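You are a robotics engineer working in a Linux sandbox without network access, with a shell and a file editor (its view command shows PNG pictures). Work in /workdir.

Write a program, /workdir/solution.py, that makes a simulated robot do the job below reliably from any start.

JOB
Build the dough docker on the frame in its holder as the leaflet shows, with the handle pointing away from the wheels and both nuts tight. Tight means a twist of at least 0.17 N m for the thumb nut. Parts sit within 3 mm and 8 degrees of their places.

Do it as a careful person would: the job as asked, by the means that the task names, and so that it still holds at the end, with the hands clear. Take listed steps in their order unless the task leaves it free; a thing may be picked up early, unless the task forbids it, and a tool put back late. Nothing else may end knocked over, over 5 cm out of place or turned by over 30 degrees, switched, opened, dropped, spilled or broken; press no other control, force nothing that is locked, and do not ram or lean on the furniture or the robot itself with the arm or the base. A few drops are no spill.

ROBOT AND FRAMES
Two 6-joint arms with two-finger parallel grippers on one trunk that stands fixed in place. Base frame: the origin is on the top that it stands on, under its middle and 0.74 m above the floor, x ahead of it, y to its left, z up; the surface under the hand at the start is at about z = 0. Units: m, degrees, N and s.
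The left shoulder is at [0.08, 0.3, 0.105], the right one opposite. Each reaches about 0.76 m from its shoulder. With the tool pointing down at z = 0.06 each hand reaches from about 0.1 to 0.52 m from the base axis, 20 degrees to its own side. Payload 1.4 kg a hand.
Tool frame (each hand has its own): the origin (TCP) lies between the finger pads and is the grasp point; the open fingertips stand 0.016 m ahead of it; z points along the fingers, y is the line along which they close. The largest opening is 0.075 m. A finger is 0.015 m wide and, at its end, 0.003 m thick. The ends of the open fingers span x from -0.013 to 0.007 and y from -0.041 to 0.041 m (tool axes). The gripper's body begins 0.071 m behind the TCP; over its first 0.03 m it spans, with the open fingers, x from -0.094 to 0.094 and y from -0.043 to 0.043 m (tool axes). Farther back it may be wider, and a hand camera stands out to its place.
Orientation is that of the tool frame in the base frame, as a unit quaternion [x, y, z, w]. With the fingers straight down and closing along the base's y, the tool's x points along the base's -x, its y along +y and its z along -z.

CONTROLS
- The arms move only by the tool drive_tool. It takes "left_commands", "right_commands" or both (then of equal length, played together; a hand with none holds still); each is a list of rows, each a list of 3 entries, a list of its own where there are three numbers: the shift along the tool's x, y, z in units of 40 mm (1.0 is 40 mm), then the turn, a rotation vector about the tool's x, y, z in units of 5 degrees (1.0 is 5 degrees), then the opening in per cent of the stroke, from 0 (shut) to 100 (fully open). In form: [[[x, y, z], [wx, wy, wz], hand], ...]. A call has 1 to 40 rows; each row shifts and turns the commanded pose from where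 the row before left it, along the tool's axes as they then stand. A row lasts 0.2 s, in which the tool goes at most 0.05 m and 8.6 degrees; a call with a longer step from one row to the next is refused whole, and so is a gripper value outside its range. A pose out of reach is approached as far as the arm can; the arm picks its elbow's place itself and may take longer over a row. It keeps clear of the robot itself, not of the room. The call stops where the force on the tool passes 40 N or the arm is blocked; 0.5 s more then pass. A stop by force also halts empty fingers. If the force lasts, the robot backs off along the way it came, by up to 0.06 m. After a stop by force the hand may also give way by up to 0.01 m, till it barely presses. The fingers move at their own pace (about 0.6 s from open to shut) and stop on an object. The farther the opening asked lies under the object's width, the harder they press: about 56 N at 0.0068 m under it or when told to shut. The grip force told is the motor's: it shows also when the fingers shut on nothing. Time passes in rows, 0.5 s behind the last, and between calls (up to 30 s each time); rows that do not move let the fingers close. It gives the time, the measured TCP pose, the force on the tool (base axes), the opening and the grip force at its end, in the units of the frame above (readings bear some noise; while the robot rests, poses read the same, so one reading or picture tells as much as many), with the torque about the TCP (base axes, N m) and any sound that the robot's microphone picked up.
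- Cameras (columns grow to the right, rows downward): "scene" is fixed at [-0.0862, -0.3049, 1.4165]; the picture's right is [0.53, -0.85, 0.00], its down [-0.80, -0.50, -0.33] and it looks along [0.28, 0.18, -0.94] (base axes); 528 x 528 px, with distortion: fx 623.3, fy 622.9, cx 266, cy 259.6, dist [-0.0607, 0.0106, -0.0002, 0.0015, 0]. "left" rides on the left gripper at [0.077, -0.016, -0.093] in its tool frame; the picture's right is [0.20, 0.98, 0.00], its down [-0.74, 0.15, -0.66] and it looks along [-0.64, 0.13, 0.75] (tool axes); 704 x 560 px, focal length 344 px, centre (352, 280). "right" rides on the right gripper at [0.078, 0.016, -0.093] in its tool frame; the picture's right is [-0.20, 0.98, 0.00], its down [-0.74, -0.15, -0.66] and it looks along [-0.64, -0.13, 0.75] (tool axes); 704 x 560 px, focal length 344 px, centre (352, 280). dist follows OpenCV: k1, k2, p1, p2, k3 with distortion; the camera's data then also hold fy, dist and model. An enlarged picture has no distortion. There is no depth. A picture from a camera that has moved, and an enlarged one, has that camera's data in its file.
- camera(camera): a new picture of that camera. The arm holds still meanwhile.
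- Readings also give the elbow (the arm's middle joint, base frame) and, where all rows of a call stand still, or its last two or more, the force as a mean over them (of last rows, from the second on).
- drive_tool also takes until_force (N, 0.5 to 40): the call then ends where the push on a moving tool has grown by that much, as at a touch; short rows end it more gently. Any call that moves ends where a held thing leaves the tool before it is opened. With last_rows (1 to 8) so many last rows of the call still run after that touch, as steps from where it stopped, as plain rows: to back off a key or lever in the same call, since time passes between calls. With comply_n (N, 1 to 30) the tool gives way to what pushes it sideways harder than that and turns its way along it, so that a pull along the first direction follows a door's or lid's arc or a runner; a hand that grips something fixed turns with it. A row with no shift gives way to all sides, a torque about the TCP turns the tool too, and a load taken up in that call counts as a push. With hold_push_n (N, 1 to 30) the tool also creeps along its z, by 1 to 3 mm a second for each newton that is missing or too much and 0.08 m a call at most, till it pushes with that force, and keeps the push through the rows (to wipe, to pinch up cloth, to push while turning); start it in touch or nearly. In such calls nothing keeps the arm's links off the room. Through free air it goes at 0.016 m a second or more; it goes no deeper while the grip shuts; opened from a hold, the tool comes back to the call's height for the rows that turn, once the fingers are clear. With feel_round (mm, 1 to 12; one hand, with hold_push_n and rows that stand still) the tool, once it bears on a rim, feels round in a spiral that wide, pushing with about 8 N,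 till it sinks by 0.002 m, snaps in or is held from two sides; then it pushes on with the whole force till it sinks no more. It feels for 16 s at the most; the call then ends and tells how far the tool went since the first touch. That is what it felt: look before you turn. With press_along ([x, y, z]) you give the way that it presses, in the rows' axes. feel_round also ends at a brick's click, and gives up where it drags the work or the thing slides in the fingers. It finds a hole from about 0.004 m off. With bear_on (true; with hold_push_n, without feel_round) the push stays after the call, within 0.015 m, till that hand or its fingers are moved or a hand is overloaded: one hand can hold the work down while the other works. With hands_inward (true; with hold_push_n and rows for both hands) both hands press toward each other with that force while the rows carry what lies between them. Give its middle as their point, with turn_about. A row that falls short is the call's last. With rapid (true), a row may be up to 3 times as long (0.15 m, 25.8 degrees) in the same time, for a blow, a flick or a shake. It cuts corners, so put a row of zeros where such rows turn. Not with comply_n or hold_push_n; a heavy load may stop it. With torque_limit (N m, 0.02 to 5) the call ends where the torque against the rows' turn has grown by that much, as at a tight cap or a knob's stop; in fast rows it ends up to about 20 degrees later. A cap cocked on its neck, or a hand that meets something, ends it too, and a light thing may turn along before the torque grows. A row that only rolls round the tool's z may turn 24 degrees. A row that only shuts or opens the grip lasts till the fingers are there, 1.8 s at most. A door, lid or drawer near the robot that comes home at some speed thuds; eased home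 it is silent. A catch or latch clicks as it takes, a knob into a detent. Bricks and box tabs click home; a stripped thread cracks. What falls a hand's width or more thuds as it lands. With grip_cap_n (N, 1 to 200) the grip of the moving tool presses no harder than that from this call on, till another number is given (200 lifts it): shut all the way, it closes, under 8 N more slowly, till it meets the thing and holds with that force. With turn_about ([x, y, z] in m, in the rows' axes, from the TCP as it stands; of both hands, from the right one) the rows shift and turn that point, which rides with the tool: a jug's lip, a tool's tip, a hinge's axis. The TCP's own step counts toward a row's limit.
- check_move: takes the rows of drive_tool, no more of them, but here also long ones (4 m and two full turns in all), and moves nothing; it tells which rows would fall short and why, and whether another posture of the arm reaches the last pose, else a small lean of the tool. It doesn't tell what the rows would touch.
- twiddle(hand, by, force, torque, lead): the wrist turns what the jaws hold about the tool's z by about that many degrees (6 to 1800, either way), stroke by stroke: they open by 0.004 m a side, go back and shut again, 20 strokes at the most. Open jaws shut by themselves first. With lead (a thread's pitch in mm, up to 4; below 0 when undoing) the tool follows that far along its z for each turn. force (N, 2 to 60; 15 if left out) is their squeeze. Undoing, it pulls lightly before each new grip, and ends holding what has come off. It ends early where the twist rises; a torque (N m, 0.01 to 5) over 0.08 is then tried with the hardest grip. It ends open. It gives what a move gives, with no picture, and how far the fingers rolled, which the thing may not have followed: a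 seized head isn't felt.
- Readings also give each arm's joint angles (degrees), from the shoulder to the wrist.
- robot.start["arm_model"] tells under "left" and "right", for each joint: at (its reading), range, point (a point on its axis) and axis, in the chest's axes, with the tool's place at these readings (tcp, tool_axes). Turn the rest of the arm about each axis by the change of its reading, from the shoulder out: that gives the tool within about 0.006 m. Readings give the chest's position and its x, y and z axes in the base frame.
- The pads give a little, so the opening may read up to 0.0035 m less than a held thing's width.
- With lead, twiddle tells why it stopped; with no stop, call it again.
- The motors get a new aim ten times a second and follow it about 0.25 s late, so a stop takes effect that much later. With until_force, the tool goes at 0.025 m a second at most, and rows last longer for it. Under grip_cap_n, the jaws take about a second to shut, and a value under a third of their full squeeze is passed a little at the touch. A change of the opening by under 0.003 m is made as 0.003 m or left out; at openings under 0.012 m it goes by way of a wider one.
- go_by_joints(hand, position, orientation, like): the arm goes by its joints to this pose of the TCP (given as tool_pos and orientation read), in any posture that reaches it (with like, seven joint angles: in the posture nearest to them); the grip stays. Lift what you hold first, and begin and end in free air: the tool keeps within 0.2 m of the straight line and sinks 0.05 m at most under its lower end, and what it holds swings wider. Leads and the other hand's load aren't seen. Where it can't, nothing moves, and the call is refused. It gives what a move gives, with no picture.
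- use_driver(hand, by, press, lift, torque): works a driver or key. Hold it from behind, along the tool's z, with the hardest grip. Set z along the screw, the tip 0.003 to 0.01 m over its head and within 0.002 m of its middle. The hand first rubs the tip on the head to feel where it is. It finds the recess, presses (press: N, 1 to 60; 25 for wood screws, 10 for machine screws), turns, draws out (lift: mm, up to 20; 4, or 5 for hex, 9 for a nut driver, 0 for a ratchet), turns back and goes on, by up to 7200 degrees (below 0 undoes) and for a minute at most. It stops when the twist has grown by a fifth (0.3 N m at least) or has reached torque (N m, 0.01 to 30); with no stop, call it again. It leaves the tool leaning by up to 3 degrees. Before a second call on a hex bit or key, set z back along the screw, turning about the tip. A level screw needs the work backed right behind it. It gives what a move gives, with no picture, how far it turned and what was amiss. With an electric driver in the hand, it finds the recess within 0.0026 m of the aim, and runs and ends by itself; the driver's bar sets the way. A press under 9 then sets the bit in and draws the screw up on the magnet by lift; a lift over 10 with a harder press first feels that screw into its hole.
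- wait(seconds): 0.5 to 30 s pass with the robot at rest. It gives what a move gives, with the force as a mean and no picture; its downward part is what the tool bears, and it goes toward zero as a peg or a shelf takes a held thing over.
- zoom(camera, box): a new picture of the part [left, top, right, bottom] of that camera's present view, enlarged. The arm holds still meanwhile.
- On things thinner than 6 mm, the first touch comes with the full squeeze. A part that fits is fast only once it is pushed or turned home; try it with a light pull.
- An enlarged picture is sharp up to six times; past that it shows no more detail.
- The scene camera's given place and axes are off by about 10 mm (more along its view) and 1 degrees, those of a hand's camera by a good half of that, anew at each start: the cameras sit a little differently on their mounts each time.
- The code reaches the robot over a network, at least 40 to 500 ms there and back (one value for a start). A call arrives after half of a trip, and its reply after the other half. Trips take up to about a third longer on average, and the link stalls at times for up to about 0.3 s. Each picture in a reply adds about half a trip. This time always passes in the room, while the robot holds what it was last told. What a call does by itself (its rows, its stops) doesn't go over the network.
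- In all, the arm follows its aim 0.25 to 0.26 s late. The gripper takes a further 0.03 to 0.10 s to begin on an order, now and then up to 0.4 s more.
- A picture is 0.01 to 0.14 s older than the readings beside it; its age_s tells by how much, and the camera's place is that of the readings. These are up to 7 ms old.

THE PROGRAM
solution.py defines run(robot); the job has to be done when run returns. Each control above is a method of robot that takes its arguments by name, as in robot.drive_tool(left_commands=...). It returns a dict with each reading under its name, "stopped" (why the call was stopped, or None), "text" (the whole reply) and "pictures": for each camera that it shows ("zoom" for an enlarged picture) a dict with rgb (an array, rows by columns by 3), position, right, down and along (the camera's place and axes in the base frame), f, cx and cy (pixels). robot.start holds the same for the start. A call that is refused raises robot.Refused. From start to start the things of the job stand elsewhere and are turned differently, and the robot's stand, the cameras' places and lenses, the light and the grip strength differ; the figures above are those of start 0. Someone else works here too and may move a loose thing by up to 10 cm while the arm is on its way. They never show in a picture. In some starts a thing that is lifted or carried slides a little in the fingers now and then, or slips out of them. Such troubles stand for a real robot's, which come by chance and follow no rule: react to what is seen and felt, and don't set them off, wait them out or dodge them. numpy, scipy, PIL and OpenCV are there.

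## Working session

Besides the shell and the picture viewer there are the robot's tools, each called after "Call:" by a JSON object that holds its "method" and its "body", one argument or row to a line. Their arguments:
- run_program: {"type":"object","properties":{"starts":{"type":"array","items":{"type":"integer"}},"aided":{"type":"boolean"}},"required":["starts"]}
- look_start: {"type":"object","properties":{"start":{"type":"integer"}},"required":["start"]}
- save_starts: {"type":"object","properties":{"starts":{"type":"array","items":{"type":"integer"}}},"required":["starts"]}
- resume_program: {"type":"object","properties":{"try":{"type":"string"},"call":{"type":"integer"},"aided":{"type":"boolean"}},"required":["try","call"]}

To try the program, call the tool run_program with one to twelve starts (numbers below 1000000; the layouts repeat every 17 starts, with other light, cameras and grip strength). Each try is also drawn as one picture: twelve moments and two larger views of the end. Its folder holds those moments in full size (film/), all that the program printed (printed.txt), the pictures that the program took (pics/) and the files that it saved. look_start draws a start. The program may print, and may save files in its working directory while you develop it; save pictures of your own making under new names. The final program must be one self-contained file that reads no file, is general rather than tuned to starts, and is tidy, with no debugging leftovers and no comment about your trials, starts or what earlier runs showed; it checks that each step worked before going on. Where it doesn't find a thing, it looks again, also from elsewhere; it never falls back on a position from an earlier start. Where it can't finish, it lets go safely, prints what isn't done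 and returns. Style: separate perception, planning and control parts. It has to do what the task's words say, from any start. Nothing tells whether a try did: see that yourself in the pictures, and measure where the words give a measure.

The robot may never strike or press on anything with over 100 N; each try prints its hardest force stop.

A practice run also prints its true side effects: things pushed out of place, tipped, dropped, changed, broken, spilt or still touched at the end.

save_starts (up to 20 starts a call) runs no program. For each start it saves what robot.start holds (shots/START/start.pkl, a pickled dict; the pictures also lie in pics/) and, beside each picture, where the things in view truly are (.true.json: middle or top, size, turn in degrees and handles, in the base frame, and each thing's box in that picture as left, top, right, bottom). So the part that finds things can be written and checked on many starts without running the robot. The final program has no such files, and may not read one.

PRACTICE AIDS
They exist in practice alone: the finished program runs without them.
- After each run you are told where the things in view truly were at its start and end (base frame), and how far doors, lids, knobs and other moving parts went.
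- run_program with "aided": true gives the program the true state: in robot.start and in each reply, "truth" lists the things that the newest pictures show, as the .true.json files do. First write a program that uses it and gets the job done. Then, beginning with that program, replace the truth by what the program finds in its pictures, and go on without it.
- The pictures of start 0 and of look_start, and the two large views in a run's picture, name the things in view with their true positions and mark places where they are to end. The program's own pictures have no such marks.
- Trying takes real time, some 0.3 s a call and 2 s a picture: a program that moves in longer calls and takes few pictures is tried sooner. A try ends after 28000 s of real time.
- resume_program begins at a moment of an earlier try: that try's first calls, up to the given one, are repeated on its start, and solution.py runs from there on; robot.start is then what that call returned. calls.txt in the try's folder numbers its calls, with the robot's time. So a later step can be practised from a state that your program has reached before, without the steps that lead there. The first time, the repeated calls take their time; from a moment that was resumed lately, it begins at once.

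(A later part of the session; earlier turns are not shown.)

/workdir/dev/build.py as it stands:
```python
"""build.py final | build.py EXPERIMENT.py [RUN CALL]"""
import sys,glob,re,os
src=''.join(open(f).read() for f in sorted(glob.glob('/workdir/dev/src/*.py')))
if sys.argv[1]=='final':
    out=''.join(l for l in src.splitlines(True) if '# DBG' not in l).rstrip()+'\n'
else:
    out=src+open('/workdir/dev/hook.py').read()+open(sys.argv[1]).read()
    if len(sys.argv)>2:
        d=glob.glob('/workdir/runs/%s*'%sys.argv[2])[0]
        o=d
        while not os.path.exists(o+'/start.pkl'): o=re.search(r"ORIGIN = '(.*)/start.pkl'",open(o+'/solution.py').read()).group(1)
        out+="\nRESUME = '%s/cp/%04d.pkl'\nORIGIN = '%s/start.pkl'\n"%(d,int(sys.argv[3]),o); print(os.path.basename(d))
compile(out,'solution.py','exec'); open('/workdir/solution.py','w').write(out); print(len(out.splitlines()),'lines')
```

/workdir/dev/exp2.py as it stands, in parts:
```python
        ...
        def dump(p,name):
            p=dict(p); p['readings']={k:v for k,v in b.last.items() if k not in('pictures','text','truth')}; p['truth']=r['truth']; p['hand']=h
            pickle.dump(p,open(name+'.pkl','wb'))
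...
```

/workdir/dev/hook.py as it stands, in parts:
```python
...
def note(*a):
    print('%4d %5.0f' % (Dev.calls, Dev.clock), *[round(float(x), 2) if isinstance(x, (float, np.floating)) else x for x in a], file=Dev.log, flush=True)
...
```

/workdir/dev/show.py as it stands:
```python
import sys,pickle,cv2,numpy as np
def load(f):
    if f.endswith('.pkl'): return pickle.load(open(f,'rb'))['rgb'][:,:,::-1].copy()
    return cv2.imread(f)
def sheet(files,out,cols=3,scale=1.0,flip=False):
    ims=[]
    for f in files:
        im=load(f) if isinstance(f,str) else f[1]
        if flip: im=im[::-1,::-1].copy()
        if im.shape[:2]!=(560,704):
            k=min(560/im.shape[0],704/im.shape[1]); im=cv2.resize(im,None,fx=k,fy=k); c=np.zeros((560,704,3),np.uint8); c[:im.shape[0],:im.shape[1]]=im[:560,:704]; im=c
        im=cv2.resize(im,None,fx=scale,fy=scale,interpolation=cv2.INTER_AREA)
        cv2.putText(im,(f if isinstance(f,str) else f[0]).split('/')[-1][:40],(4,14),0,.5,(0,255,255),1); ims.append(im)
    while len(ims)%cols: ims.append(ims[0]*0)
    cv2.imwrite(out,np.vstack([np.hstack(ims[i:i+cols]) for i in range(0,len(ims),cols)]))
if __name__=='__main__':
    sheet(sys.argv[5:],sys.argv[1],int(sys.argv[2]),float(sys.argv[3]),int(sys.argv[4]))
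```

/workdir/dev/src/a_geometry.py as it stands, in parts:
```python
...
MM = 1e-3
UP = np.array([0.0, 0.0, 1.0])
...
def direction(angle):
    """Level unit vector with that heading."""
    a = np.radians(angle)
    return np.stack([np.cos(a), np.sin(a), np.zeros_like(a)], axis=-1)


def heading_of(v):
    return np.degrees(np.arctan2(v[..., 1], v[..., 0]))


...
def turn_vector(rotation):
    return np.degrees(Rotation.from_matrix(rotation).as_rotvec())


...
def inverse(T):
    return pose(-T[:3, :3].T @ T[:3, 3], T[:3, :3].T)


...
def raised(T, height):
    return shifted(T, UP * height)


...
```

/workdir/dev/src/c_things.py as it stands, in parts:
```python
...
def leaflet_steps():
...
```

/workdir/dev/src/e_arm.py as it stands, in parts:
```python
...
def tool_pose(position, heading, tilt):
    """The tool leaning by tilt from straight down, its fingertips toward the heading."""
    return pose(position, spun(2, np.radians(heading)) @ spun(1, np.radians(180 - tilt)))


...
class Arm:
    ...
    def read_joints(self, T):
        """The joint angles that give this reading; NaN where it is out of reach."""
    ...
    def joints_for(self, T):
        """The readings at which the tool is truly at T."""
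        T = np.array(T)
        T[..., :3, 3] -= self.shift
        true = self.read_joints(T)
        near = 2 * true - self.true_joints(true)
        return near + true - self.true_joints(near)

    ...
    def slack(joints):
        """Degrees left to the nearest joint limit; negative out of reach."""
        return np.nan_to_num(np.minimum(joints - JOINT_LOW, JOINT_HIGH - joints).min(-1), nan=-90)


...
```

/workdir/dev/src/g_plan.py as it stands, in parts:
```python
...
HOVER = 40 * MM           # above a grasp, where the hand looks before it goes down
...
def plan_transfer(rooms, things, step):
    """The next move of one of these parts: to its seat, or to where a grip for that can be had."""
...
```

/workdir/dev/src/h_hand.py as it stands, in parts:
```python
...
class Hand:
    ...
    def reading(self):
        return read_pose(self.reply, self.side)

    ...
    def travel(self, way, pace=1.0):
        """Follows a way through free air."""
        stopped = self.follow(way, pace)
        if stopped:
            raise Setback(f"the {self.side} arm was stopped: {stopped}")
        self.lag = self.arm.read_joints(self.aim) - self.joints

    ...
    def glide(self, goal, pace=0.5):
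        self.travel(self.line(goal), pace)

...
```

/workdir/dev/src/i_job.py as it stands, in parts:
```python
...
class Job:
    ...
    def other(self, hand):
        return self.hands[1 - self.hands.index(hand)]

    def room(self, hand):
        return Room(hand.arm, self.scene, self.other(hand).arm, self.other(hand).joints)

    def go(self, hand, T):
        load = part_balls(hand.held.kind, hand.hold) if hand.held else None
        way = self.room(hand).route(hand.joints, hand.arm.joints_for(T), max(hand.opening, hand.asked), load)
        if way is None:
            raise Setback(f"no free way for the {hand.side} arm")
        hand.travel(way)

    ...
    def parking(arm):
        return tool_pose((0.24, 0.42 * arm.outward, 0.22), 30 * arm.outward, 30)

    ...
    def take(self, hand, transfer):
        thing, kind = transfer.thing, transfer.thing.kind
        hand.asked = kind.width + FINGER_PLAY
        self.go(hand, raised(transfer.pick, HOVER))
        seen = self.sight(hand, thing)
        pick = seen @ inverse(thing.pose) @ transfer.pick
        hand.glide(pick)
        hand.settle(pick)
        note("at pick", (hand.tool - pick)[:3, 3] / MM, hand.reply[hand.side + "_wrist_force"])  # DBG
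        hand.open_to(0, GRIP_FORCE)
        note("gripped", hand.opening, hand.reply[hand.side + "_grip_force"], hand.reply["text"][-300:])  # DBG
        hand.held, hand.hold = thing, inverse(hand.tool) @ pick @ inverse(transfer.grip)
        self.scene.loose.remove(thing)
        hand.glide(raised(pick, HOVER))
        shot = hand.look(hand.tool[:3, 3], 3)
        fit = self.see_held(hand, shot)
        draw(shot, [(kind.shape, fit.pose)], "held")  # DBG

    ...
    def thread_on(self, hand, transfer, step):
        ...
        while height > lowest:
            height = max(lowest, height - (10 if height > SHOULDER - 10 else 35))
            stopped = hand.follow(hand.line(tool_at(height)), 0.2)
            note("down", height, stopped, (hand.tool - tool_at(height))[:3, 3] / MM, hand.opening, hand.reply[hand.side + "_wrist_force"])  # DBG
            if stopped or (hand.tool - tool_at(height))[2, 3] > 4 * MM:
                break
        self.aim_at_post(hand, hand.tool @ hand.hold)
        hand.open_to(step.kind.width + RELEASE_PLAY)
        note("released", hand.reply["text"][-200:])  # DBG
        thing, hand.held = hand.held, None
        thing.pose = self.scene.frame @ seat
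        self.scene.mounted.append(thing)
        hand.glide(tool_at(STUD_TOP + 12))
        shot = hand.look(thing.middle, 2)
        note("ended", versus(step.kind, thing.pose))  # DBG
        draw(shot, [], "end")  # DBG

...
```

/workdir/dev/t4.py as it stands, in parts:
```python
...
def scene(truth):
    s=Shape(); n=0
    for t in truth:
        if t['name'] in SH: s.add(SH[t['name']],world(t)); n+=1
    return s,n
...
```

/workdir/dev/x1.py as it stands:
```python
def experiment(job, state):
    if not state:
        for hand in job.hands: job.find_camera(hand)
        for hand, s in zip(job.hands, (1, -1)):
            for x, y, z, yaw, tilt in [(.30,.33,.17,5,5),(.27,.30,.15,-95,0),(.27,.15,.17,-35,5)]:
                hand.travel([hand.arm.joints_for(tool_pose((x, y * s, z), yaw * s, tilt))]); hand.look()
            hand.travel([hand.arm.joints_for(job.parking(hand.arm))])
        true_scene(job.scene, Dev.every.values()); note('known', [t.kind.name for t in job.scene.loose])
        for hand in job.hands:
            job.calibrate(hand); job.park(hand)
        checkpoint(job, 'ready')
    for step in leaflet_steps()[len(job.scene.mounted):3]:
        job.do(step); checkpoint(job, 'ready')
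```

View /tmp/s.png

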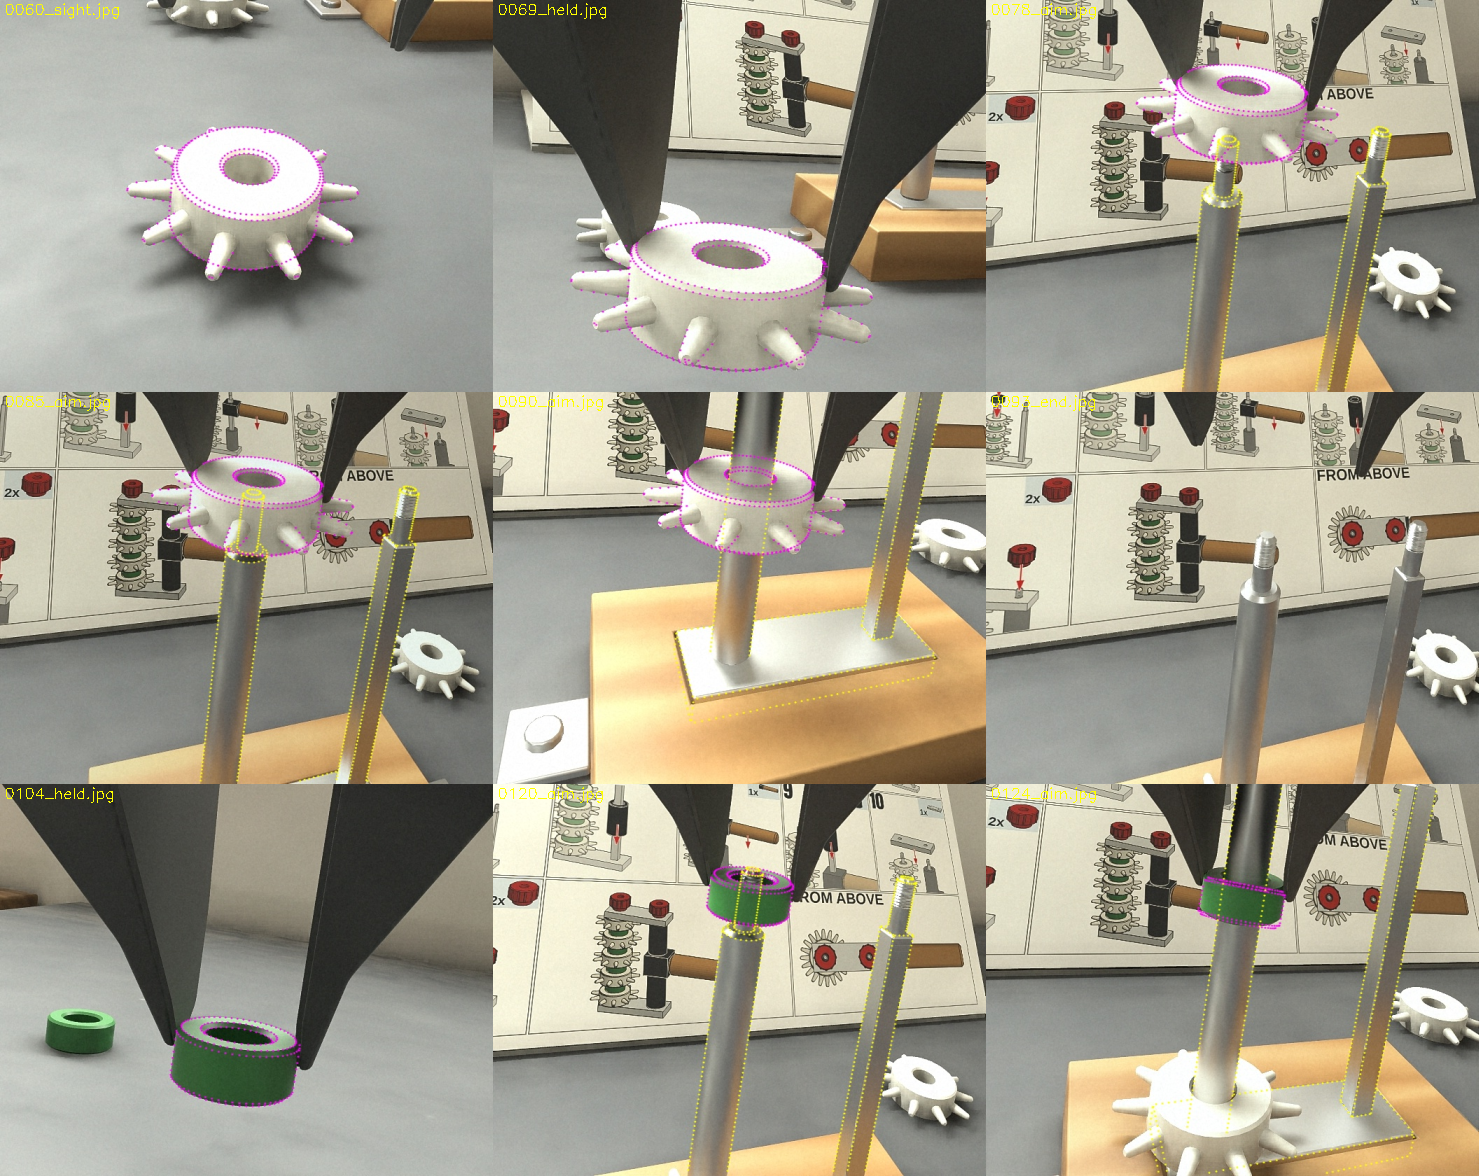

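```bash
cd /workdir/dev; sed -i 's/\[len(job.scene.mounted):3\]/[len(job.scene.mounted):13]/' x1.py; sed -i 's/, hand.reply\["text"\]\[-300:\])/)/; s/note("released", hand.reply\["text"\]\[-200:\])/note("released", [l for l in hand.reply["text"].splitlines() if "sound" in l or "heard" in l])/' src/i_job.py; python build.py x1.py 010 160
```

```text
010_start0
1516 lines
```

Call:
{"method": "resume_program", "body": {
  "try": "010_start0",
  "call": 160,
  "aided": true
}}

```text
start 0: the program ran to its end; ended at 222 s after 46 calls; force stops 0; side effects: none; picture: runs/011_start0/film.png
truly, at the start (base frame, m): docker wheel middle [0.524, -0.135, 0.007], turned 58.0 degrees; spacer ring middle [0.41, 0.391, 0.005], turned -180.0 degrees; docker wheel middle [0.266, 0.417, 0.007], turned 150.0 degrees; spacer ring middle [0.305, 0.243, 0.005], turned 13.0 degrees; docker wheel middle [0.233, 0.193, 0.007], turned 3.0 degrees; spacer ring middle [0.366, 0.233, 0.005], turned -22.0 degrees; docker wheel middle [0.312, 0.147, 0.007], turned -101.0 degrees; spacer ring middle [0.312, 0.311, 0.005], turned 64.0 degrees; docker wheel middle [0.445, 0.131, 0.007], turned -150.0 degrees; long sleeve middle [0.366, -0.412, 0.021], turned -48.0 degrees; long sleeve middle [0.593, -0.406, 0.021], turned -81.0 degrees; docker handle middle [0.405, -0.136, 0.013], turned 98.0 degrees; top link middle [0.345, -0.22, 0.016], turned -90.0 degrees; thumb nut middle [0.501, -0.296, 0.009], turned 165.0 degrees; thumb nut middle [0.287, -0.088, 0.009], turned 102.0 degrees; docker frame middle [0.45, -0.01, 0.081], turned -90.0 degrees
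truly, at the end (base frame, m): docker wheel middle [0.524, -0.135, 0.007], turned 58.0 degrees; spacer ring middle [0.45, 0.016, 0.064], turned 133.0 degrees; docker wheel middle [0.45, 0.016, 0.052], turned 78.0 degrees; docker wheel middle [0.233, 0.193, 0.007], turned 3.0 degrees; spacer ring middle [0.366, 0.233, 0.005], turned -22.0 degrees; docker wheel middle [0.45, 0.016, 0.028], turned -102.0 degrees; spacer ring middle [0.45, 0.016, 0.04], turned 30.0 degrees; docker wheel middle [0.445, 0.131, 0.007], turned -150.0 degrees; long sleeve middle [0.366, -0.412, 0.021], turned -48.0 degrees; long sleeve middle [0.593, -0.406, 0.021], turned -81.0 degrees; docker handle middle [0.405, -0.136, 0.013], turned 98.0 degrees; top link middle [0.345, -0.22, 0.016], turned -90.0 degrees; thumb nut middle [0.501, -0.296, 0.009], turned 165.0 degrees; thumb nut middle [0.287, -0.088, 0.009], turned 102.0 degrees; docker frame middle [0.45, -0.01, 0.081], turned -90.0 degrees
FAILED zip(way[:1] + way[-2:0:-1], way[1:2] + way[:1:-1])):
           ~~~~^^^^^^^^^^^^^^
  File "solution.py", line 972, in free
    joints = np.linspace(a, b, int(np.abs(b - a).max() / 1.5) + 3)
                               ~~~^^^^^^^^^^^^^^^^^^^^^^^^^^^
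ValueError: cannot convert float NaN to integer
```

```bash
cd /workdir/runs/011_start0; cat log.txt; cd dbg;  python ../../../dev/show.py /tmp/s.png 3 0.7 1 $(ls *.jpg | tail -3)
```

```text
 160     0 PLAN spacer ring on the round post, 38 mm up left [0.41 0.39] 20/35 -30/35 0.1 True
 162   177 sight spacer ring 0.88 209 [-1.64  3.73  0.55] 0.9 est-true [-1.63  3.65  0.55] yaw 0.0 true tilt 0 est 0.9
 168   183 at pick [ 0.69  0.38 -0.09] [-2.2, -0.6, -0.9]
 169   184 gripped 21.6 21.5
 171   186 held 0.77 197 [ 0.35 -0.12 -1.21] [ 0.85 -0.02 -0.  ] [0.24 0.06 0.09 0.16 0.14 3.98] est-true [-1.22  1.16  0.72] yaw 0.0 true tilt 1 est 1.0
 171   186 checkpoint held 171
 173   189 held 0.67 197 [ 0.27 -0.01 -0.12] [-0.15 -0.08 -0.  ] [0.38 0.09 0.14 0.26 0.23 3.98] est-true [ 1.5   0.86 -0.53] yaw -0.0 true tilt 0 est 0.3
 173   189 frame 0.68 387 [-0.28  0.31 -0.55] [-0.08  0.01 -0.09] est-true [ 1.2   0.65 -0.05] yaw -0.0 true tilt 0 est 0.1
 180   195 held 0.68 197 [-0.16  0.    0.06] [ 0.07  0.05 -0.  ] [0.37 0.08 0.14 0.26 0.23 3.98] est-true [1.08 0.27 0.36] yaw -0.0 true tilt 0 est 0.1
 180   195 frame 0.63 445 [ 0.02  0.19 -0.34] [-0.06 -0.08 -0.11] est-true [1.52 0.44 0.16] yaw -0.0 true tilt 0 est 0.1
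 187   201 held 0.63 197 [ 0.18  0.02 -0.08] [0.03 0.03 0.  ] [0.37 0.08 0.14 0.26 0.23 3.98] est-true [ 2.41  1.41 -0.37] yaw -0.0 true tilt 0 est 0.3
 187   201 frame 0.56 455 [0.88 1.02 1.97] [-0.51  0.31  0.3 ] est-true [1.97 1.63 2.48] yaw 0.4 true tilt 0 est 0.6
 188   202 down 127.0 None [-0.16  0.05  1.14] 21.6 [4.2, -3.3, 3.5]
 189   204 down 117.0 None [-0.14 -0.85 -0.47] 21.6 [-2.6, 2.0, -1.2]
 190   205 down 82.0 None [1.23 0.45 1.46] 21.6 [2.0, -2.2, 2.2]
 191   207 down 67.06 None [ 0.78 -0.56  3.12] 21.6 [0.7, -0.9, 1.1]
 192   207 held 0.51 200 [ 1.03  0.23 -0.38] [ 0.05 -0.13 -0.  ] [0.38 0.09 0.16 0.28 0.34 3.98] est-true [ 3.09 -0.77 -0.41] yaw -0.0 true tilt 0 est 0.3
 192   207 frame 0.59 362 [ 0.54  0.   -0.39] [-0.08 -0.02  0.16] est-true [2.02 0.31 0.11] yaw 0.2 true tilt 0 est 0.1
 193   208 released []
 195   210 ended est-true [1.51 0.33 0.  ] yaw -0.0 true tilt 0 est 0.0
 195   210 checkpoint ready 195
 195   210 PLAN wheel on the round post, 48 mm up left [0.23 0.19] -33/30 -30/30 0.1 True
 197   213 sight wheel 0.69 378 [ 0.38 -1.18  0.5 ] 0.07 est-true [ 0.38 -1.17  0.5 ] yaw 0.0 true tilt 0 est 0.1
 203   218 at pick [ 6.4  -3.89 47.4 ] [0.7, -1.8, 0.8]
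 204   221 gripped 0.0 43.1
 206   222 held 0.0 0 [ 0. -0. -0.] [0. 0. 0.] [2.   2.   2.   3.98 3.98 3.98] est-true [-0.29 -2.01  1.27] yaw 0.0 true tilt 0 est 0.0
 206   222 checkpoint held 206
Traceback (most recent call last):
  File "solution.py", line 1498, in run
    try: experiment(job, state)
         ~~~~~~~~~~^^^^^^^^^^^^
  File "solution.py", line 1513, in experiment
    job.do(step); checkpoint(job, 'ready')
    ~~~~~~^^^^^^
  File "solution.py", line 1413, in do
    return self.thread_on(hand, transfer, step)
           ~~~~~~~~~~~~~~^^^^^^^^^^^^^^^^^^^^^^
  File "solution.py", line 1365, in thread_on
    self.go(hand, tool_at(STUD_TOP + APPROACH))
    ~~~~~~~^^^^^^^^^^^^^^^^^^^^^^^^^^^^^^^^^^^^
  File "solution.py", line 1261, in go
    way = self.room(hand).route(hand.joints, hand.arm.joints_for(T), max(hand.opening, hand.asked), load)
  File "solution.py", line 984, in route
    if all(free(a, b, margin) for a, b in zip(way[:1] + way[-2:0:-1], way[1:2] + way[:1:-1])):
       ~~~^^^^^^^^^^^^^^^^^^^^^^^^^^^^^^^^^^^^^^^^^^^^^^^^^^^^^^^^^^^^^^^^^^^^^^^^^^^^^^^^^^^
  File "solution.py", line 984, in <genexpr>
    if all(free(a, b, margin) for a, b in zip(way[:1] + way[-2:0:-1], way[1:2] + way[:1:-1])):
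           ~~~~^^^^^^^^^^^^^^
  File "solution.py", line 972, in free
    joints = np.linspace(a, b, int(np.abs(b - a).max() / 1.5) + 3)
                               ~~~^^^^^^^^^^^^^^^^^^^^^^^^^^^
ValueError: cannot convert float NaN to integer
```

```bash
cd /workdir/dev; cat > x2.py <<'EOF'
def experiment(job, state):
    hand = job.hands[0]
    step = leaflet_steps()[4]
    rooms = [job.room(h) for h in job.hands]
    tr = plan_transfer(rooms, [t for t in job.scene.loose if t.kind is step.kind], step)
    job.go(hand, raised(tr.pick, HOVER))
    note(hand.reply['text']); note(hand.joints, (hand.tool - raised(tr.pick, HOVER))[:3, 3] / MM)
    st = inverse(hand.aim) @ hand.arm.reading(hand.arm.joints_for(tr.pick))
    r = hand.robot.check_move(left_commands=[[(st[:3, 3] / .04 / 4).tolist(), [0, 0, 0], 50]] * 4)
    note(r)
    hand.glide(tr.pick)
    note(hand.reply['text']); note(hand.joints, hand.arm.joints_for(tr.pick))
EOF
python build.py x2.py 011 195; tail -5 ../runs/011_start0/calls.txt
```

```text
011_start0
1515 lines
202 217.5 s drive_tool
203 218.3 s drive_tool
204 221.3 s drive_tool
205 222.1 s drive_tool
206 222.2 s zoom
```

Call:
{"method": "resume_program", "body": {
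  "try": "011_start0",
  "call": 195,
  "aided": true
}}

```text
start 0: the program ran to its end; ended at 214 s after 3 calls; force stops 0; side effects: none; picture: runs/012_start0/film.png
truly, at the start (base frame, m): docker wheel middle [0.524, -0.135, 0.007], turned 58.0 degrees; spacer ring middle [0.41, 0.391, 0.005], turned -180.0 degrees; docker wheel middle [0.266, 0.417, 0.007], turned 150.0 degrees; spacer ring middle [0.305, 0.243, 0.005], turned 13.0 degrees; docker wheel middle [0.233, 0.193, 0.007], turned 3.0 degrees; spacer ring middle [0.366, 0.233, 0.005], turned -22.0 degrees; docker wheel middle [0.312, 0.147, 0.007], turned -101.0 degrees; spacer ring middle [0.312, 0.311, 0.005], turned 64.0 degrees; docker wheel middle [0.445, 0.131, 0.007], turned -150.0 degrees; long sleeve middle [0.366, -0.412, 0.021], turned -48.0 degrees; long sleeve middle [0.593, -0.406, 0.021], turned -81.0 degrees; docker handle middle [0.405, -0.136, 0.013], turned 98.0 degrees; top link middle [0.345, -0.22, 0.016], turned -90.0 degrees; thumb nut middle [0.501, -0.296, 0.009], turned 165.0 degrees; thumb nut middle [0.287, -0.088, 0.009], turned 102.0 degrees; docker frame middle [0.45, -0.01, 0.081], turned -90.0 degrees
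truly, at the end (base frame, m): docker wheel middle [0.524, -0.135, 0.007], turned 58.0 degrees; spacer ring middle [0.45, 0.016, 0.064], turned 134.0 degrees; docker wheel middle [0.45, 0.016, 0.052], turned 78.0 degrees; docker wheel middle [0.233, 0.193, 0.007], turned 3.0 degrees; spacer ring middle [0.366, 0.233, 0.005], turned -22.0 degrees; docker wheel middle [0.45, 0.016, 0.028], turned -102.0 degrees; docker wheel middle [0.445, 0.131, 0.007], turned -150.0 degrees; long sleeve middle [0.366, -0.412, 0.021], turned -48.0 degrees; long sleeve middle [0.593, -0.406, 0.021], turned -81.0 degrees; docker handle middle [0.405, -0.136, 0.013], turned 98.0 degrees; top link middle [0.345, -0.22, 0.016], turned -90.0 degrees; thumb nut middle [0.501, -0.296, 0.009], turned 165.0 degrees; thumb nut middle [0.287, -0.088, 0.009], turned 102.0 degrees; docker frame middle [0.45, -0.01, 0.081], turned -90.0 degrees
```

```bash
cd /workdir/runs/012_start0; cat log.txt
```

```text
 196   213 clock: 213.0
left_tool_pos: [0.2386, 0.1907, 0.0697]
left_orientation: [0.28, 0.929, -0.089, 0.223]
left_wrist_force: [1.4, -1.3, 2.3]
left_wrist_torque: [-0.02, 0.05, -0.01]
left_width: 0.0316
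left_grip_force: 0.1
left_joint angles: [28.7, -30.3, 0.0, 140.9, 41.9, 85.5, -3.7]
left_elbow: [-0.039, 0.3538, 0.3329]
left hand out of reach, approached as far as the arm can: row 10 (row 10: the arm would meet the robot's body; short by 0.007 m and 0.0 degrees)
right_tool_pos: [0.2332, -0.4324, 0.2329]
right_orientation: [0.239, 0.92, -0.089, 0.297]
right_wrist_force: [-0.5, 0.1, 0.2]
right_wrist_torque: [-0.01, -0.01, 0.01]
right_width: 0.03
right_grip_force: 0.2
right_joint angles: [-39.2, -29.6, 0.0, 105.4, 68.3, 85.3, -8.6]
right_elbow: [-0.0251, -0.2299, 0.335]
left joints allow a turn about the tool's z of: [120.0, -130.0]
chest position: [0.0001, -0.0, 0.1051]
chest axes: [[1.0, 0.0, 0.0], [0.0, 1.0, 0.0], [0.0, 0.0, 1.0]]
 196   213 [-28.62 -30.25 140.88  41.92  -4.6    3.8 ] [ 6.97 -5.42  9.25]
 197   213 {'stopped': None, 'text': "left hand would fall short: row 1, 2, 3, 4 (row 1: the arm would meet the robot's body; short by 0.009 m and 0.0 degrees; another posture of the arm reaches the last pose)", 'left hand would fall short': "row 1, 2, 3, 4 (row 1: the arm would meet the robot's body; short by 0.009 m and 0.0 degrees; another posture of the arm reaches the last pose)", 'truth': [{'name': 'docker wheel', 'centre': [0.524, -0.135, 0.007], 'size': [0.056, 0.054, 0.014], 'yaw': 58.0, 'tilt': 0, 'foot_top_z': [0.0, 0.014]}, {'name': 'spacer ring', 'centre': [0.45, 0.016, 0.064], 'size': [0.023, 0.023, 0.01], 'yaw': 134.0, 'tilt': 0, 'foot_top_z': [0.059, 0.069]}, {'name': 'docker wheel', 'centre': [0.45, 0.016, 0.052], 'size': [0.056, 0.054, 0.014], 'yaw': 78.0, 'tilt': 0, 'foot_top_z': [0.045, 0.059]}, {'name': 'spacer ring', 'centre': [0.305, 0.243, 0.005], 'size': [0.023, 0.023, 0.01], 'yaw': 13.0, 'tilt': 0, 'foot_top_z': [0.0, 0.01]}, {'name': 'docker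 wheel', 'centre': [0.233, 0.193, 0.007], 'size': [0.056, 0.054, 0.014], 'yaw': 3.0, 'tilt': 0, 'foot_top_z': [0.0, 0.014]}, {'name': 'spacer ring', 'centre': [0.366, 0.233, 0.005], 'size': [0.023, 0.023, 0.01], 'yaw': -22.0, 'tilt': 0, 'foot_top_z': [0.0, 0.01]}, {'name': 'docker wheel', 'centre': [0.45, 0.016, 0.028], 'size': [0.056, 0.054, 0.014], 'yaw': -102.0, 'tilt': 0, 'foot_top_z': [0.021, 0.035]}, {'name': 'docker wheel', 'centre': [0.445, 0.131, 0.007], 'size': [0.056, 0.054, 0.014], 'yaw': -150.0, 'tilt': 0, 'foot_top_z': [0.0, 0.014]}, {'name': 'long sleeve', 'centre': [0.366, -0.412, 0.021], 'size': [0.023, 0.023, 0.043], 'yaw': -48.0, 'tilt': 0, 'foot_top_z': [0.0, 0.043]}, {'name': 'long sleeve', 'centre': [0.593, -0.406, 0.021], 'size': [0.023, 0.023, 0.043], 'yaw': -81.0, 'tilt': 0, 'foot_top_z': [0.0, 0.043]}, {'name': 'docker handle', 'centre': [0.405, -0.136, 0.013], 'size': [0.138, 0.026, 0.026], 'yaw': 98.0, 'tilt': 0, 'foot_top_z': [0.0, 0.026]}, {'name': 'top link', 'centre': [0.345, -0.22, 0.016], 'size': [0.08, 0.028, 0.008], 'yaw': -90.0, 'tilt': 0, 'foot_top_z': [0.012, 0.02]}, {'name': 'thumb nut', 'centre': [0.501, -0.296, 0.009], 'size': [0.024, 0.024, 0.017], 'yaw': 165.0, 'tilt': 0, 'foot_top_z': [0.0, 0.017]}, {'name': 'thumb nut', 'centre': [0.287, -0.088, 0.009], 'size': [0.024, 0.024, 0.017], 'yaw': 102.0, 'tilt': 0, 'foot_top_z': [0.0, 0.017]}, {'name': 'docker frame', 'centre': [0.45, -0.01, 0.081], 'size': [0.08, 0.028, 0.137], 'yaw': -90.0, 'tilt': 0, 'foot_top_z': [0.013, 0.15]}], 'pictures': {}}
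 198   214 clock: 213.9
left_tool_pos: [0.2378, 0.191, 0.0688]
left_orientation: [0.28, 0.929, -0.089, 0.223]
left_wrist_force: [1.3, -0.7, 0.8]
left_wrist_torque: [0.01, -0.01, 0.03]
left_width: 0.0316
left_grip_force: 0.0
left_joint angles: [28.7, -30.5, 0.0, 141.2, 41.8, 85.5, -3.8]
left_elbow: [-0.0401, 0.3551, 0.3321]
left hand out of reach, approached as far as the arm can: row 1 (row 1: the arm would meet the robot's body; short by 0.005 m and 0.0 degrees)
right_tool_pos: [0.2332, -0.4325, 0.2329]
right_orientation: [0.239, 0.92, -0.089, 0.297]
right_wrist_force: [0.9, -0.5, 0.2]
right_wrist_torque: [-0.01, 0.02, -0.02]
right_width: 0.03
right_grip_force: 0.1
right_joint angles: [-39.2, -29.6, 0.0, 105.4, 68.3, 85.3, -8.6]
right_elbow: [-0.0251, -0.2299, 0.335]
left joints allow a turn about the tool's z of: [120.0, -130.0]
chest position: [0.0001, -0.0, 0.1051]
chest axes: [[1.0, 0.0, 0.0], [0.0, 1.0, 0.0], [0.0, 0.0, 1.0]]
 198   214 [-28.66 -30.45 141.18  41.82  -4.59   3.77] [-28.14 -29.98 152.32  29.97  -4.87   4.3 ]
```

```bash
cd /workdir/dev; cat > x3.py <<'EOF'
def experiment(job, state):
    seed = int(abs(job.hands[0].reading[0, 3]) * 1e4); rng = np.random.default_rng(seed); out = []
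    for hand in job.hands:
        hand.travel([hand.arm.joints_for(job.parking(hand.arm))])
    for hand in job.hands:
        arm = hand.arm; q0 = hand.joints; other = job.other(hand).joints
        for k in range(330):
            while True:
                mode = rng.random()
                if mode < .6:
                    a = rng.uniform(-140, 60) * arm.outward; p = np.append(arm.base[:2], 0) + direction(a) * rng.uniform(.06, .26) + UP * rng.uniform(.0, .2) * rng.random()
                elif mode < .85:
                    p = direction(rng.uniform(-100, 100)) * rng.uniform(0, .16) + UP * rng.uniform(0, .2); a = heading_of(p - arm.base)
                else:
                    p = np.array([rng.uniform(.05, .35), -arm.outward * rng.uniform(.15, .4), rng.uniform(0, .25)]); a = heading_of(p - arm.base)
                q = arm.read_joints(tool_pose(p, a + rng.normal() * 45, rng.uniform(-50, 60)))
                if arm.slack(q) > 1: break
            s = np.r_[0, np.linspace(.1, .5, 6), np.linspace(.515, 1, 34)]
            Q = q0 + s[:, None] * (q - q0); P = arm.reading(Q)
            rows = [[((inverse(a) @ b)[:3, 3] / .04).tolist(), (turn_vector((inverse(a) @ b)[:3, :3]) / 5).tolist(), 100] for a, b in zip(P, P[1:])]
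            try: r = hand.robot.check_move(**{hand.side + '_commands': rows})
            except Exception as e: note('refused', e); continue
            out.append(dict(side=hand.side, Q=Q, text=r['text'], other=other))
            if k % 30 == 0: pickle.dump(out, open('self.pkl', 'wb')); note(k, r['text'][:200], time.time())
    pickle.dump(out, open('self.pkl', 'wb'))
EOF
python build.py x3.py
```

```text
1525 lines
```

Call:
{"method": "run_program", "body": {
  "starts": [0,9],
  "aided": true
}}

```text
start 0: the program ran to its end; ended at 69 s after 662 calls; force stops 0; side effects: none; picture: runs/013_start0/film.png
truly, at the start (base frame, m): docker wheel middle [0.524, -0.135, 0.007], turned 58.0 degrees; spacer ring middle [0.41, 0.391, 0.005], turned -180.0 degrees; docker wheel middle [0.266, 0.417, 0.007], turned 150.0 degrees; spacer ring middle [0.305, 0.243, 0.005], turned 13.0 degrees; docker wheel middle [0.233, 0.193, 0.007], turned 3.0 degrees; spacer ring middle [0.366, 0.233, 0.005], turned -22.0 degrees; docker wheel middle [0.312, 0.147, 0.007], turned -101.0 degrees; spacer ring middle [0.312, 0.311, 0.005], turned 64.0 degrees; docker wheel middle [0.445, 0.131, 0.007], turned -150.0 degrees; long sleeve middle [0.366, -0.412, 0.021], turned -48.0 degrees; long sleeve middle [0.593, -0.406, 0.021], turned -81.0 degrees; docker handle middle [0.405, -0.136, 0.013], turned 98.0 degrees; top link middle [0.345, -0.22, 0.016], turned -90.0 degrees; thumb nut middle [0.501, -0.296, 0.009], turned 165.0 degrees; thumb nut middle [0.287, -0.088, 0.009], turned 102.0 degrees; docker frame middle [0.45, -0.01, 0.081], turned -90.0 degrees
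truly, at the end (base frame, m): docker wheel middle [0.524, -0.135, 0.007], turned 58.0 degrees; spacer ring middle [0.41, 0.391, 0.005], turned -180.0 degrees; docker wheel middle [0.266, 0.417, 0.007], turned 150.0 degrees; spacer ring middle [0.305, 0.243, 0.005], turned 13.0 degrees; docker wheel middle [0.233, 0.193, 0.007], turned 3.0 degrees; spacer ring middle [0.366, 0.233, 0.005], turned -22.0 degrees; docker wheel middle [0.312, 0.147, 0.007], turned -101.0 degrees; spacer ring middle [0.312, 0.311, 0.005], turned 64.0 degrees; docker wheel middle [0.445, 0.131, 0.007], turned -150.0 degrees; long sleeve middle [0.366, -0.412, 0.021], turned -48.0 degrees; long sleeve middle [0.593, -0.406, 0.021], turned -81.0 degrees; docker handle middle [0.405, -0.136, 0.013], turned 98.0 degrees; top link middle [0.345, -0.22, 0.016], turned -90.0 degrees; thumb nut middle [0.501, -0.296, 0.009], turned 165.0 degrees; thumb nut middle [0.287, -0.088, 0.009], turned 102.0 degrees

start 9: the program ran to its end; ended at 148 s after 662 calls; force stops 0; side effects: none; picture: runs/013_start9/film.png
truly, at the start (base frame, m): docker wheel middle [0.516, 0.452, 0.007], turned 69.0 degrees; spacer ring middle [0.272, 0.106, 0.005], turned -57.0 degrees; docker wheel middle [0.32, 0.04, 0.007], turned -10.0 degrees; spacer ring middle [0.384, 0.265, 0.005], turned -133.0 degrees; docker wheel middle [0.309, 0.321, 0.007], turned 159.0 degrees; spacer ring middle [0.55, 0.252, 0.005], turned -92.0 degrees; spacer ring middle [0.488, 0.219, 0.005], turned 13.0 degrees; docker wheel middle [0.513, 0.322, 0.007], turned 68.0 degrees; long sleeve middle [0.525, -0.504, 0.021], turned 127.0 degrees; long sleeve middle [0.351, -0.375, 0.021], turned 78.0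 degrees; docker handle middle [0.44, -0.184, 0.013], turned -130.0 degrees; top link middle [0.346, -0.221, 0.016], turned -88.0 degrees; thumb nut middle [0.269, -0.159, 0.009], turned 123.0 degrees; thumb nut middle [0.496, -0.328, 0.009], turned 58.0 degrees; docker frame middle [0.45, -0.01, 0.081], turned -90.0 degrees; leaflet middle [0.651, -0.109, 0.133], turned -87.0 degrees
truly, at the end (base frame, m): docker wheel middle [0.516, 0.452, 0.007], turned 69.0 degrees; spacer ring middle [0.272, 0.106, 0.005], turned -57.0 degrees; docker wheel middle [0.32, 0.04, 0.007], turned -10.0 degrees; spacer ring middle [0.384, 0.265, 0.005], turned -133.0 degrees; docker wheel middle [0.309, 0.321, 0.007], turned 159.0 degrees; spacer ring middle [0.55, 0.252, 0.005], turned -92.0 degrees; spacer ring middle [0.488, 0.219, 0.005], turned 13.0 degrees; docker wheel middle [0.513, 0.322, 0.007], turned 68.0 degrees; long sleeve middle [0.525, -0.504, 0.021], turned 127.0 degrees; long sleeve middle [0.351, -0.375, 0.021], turned 78.0 degrees; docker handle middle [0.44, -0.184, 0.013], turned -130.0 degrees; top link middle [0.346, -0.221, 0.016], turned -88.0 degrees; thumb nut middle [0.496, -0.328, 0.009], turned 58.0 degrees
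```

```bash
cd /workdir/runs/013_start0; cat log.txt | cut -c1-260 | head -30
```

```text
   3     4 0 every row is in reach 1798074439.15
  33     4 30 every row is in reach 1798074451.94
  63     4 60 every row is in reach 1798074465.45
  93     4 90 every row is in reach 1798074479.36
 123     4 120 left hand would fall short: row 36, 37, 38, 39, 40 (row 36: the arm would meet the robot's body; short by 0.007 m and 1.0 degrees; no clear posture reaches the last pose from here; it does with the to 1798074493.05
 153     4 150 left hand would fall short: row 37 (row 37: the arm would meet the robot's body; short by 0.003 m and 1.0 degrees; no clear posture reaches the last pose from here; it does with the tool turned by [-2 1798074508.66
 183     4 180 every row is in reach 1798074524.22
 213     4 210 left hand would fall short: row 32, 33, 34, 35, 36, 37, 38, 39, 40 (row 32: the arm would meet the robot's body; short by 0.007 m and 1.0 degrees; no clear posture reaches the last pose from here) 1798074539.57
 243     4 240 every row is in reach 1798074555.39
 273     4 270 left hand would fall short: row 38, 39, 40 (row 38: the arm would meet the robot's body; short by 0.016 m and 2.0 degrees; no clear posture reaches the last pose from here; it does with the tool turne 1798074569.7
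 303     4 300 every row is in reach 1798074581.38
 333     4 0 right hand would fall short: row 23, 24, 25, 26, 27, 28, 29, 30, 31, 32, 33, 34, 35, 36, 37, 38, 39, 40 (row 23: the arm would meet the robot's body; short by 0.004 m and 1.0 degrees; no clear posture 1798074597.92
 363     4 30 right hand would fall short: row 25, 26, 27, 28, 29, 30, 31, 32, 33, 34, 35, 36, 37, 38, 39, 40 (row 25: the arm would meet the robot's body; short by 0.011 m and 3.0 degrees; no clear posture reaches 1798074610.84
 393     4 60 every row is in reach 1798074624.45
 423     4 90 right hand would fall short: row 34, 35, 36, 37, 38, 39, 40 (row 34: the arm would meet the robot's body; short by 0.003 m and 1.0 degrees; no clear posture reaches the last pose from here) 1798074639.53
 453     4 120 every row is in reach 1798074653.17
 483     4 150 right hand would fall short: row 33, 34, 35, 36, 37, 38, 39, 40 (row 33: the arm would meet the robot's body; short by 0.008 m and 2.0 degrees; no clear posture reaches the last pose from here) 1798074669.31
 513     4 180 every row is in reach 1798074685.7
 543     4 210 right hand would fall short: row 23, 24, 25, 26, 27, 28, 29, 30, 31, 32, 33, 34, 35, 36, 37, 38, 39, 40 (row 23: the arm would meet the robot's body; short by 0.006 m and 2.0 degrees; another posture  1798074700.87
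 573     4 240 right hand would fall short: row 12, 13, 14, 15, 16, 17, 18, 19, 20, 21, 22, 23, 24, 25, 26, 27, 28, 29, 30, 31, 32, 33, 34, 35, 36, 37, 38, 39, 40 (row 12: the arm would meet the robot's body; short  1798074714.38
 603     4 270 every row is in reach 1798074733.09
 633     4 300 every row is in reach 1798074746.9
```

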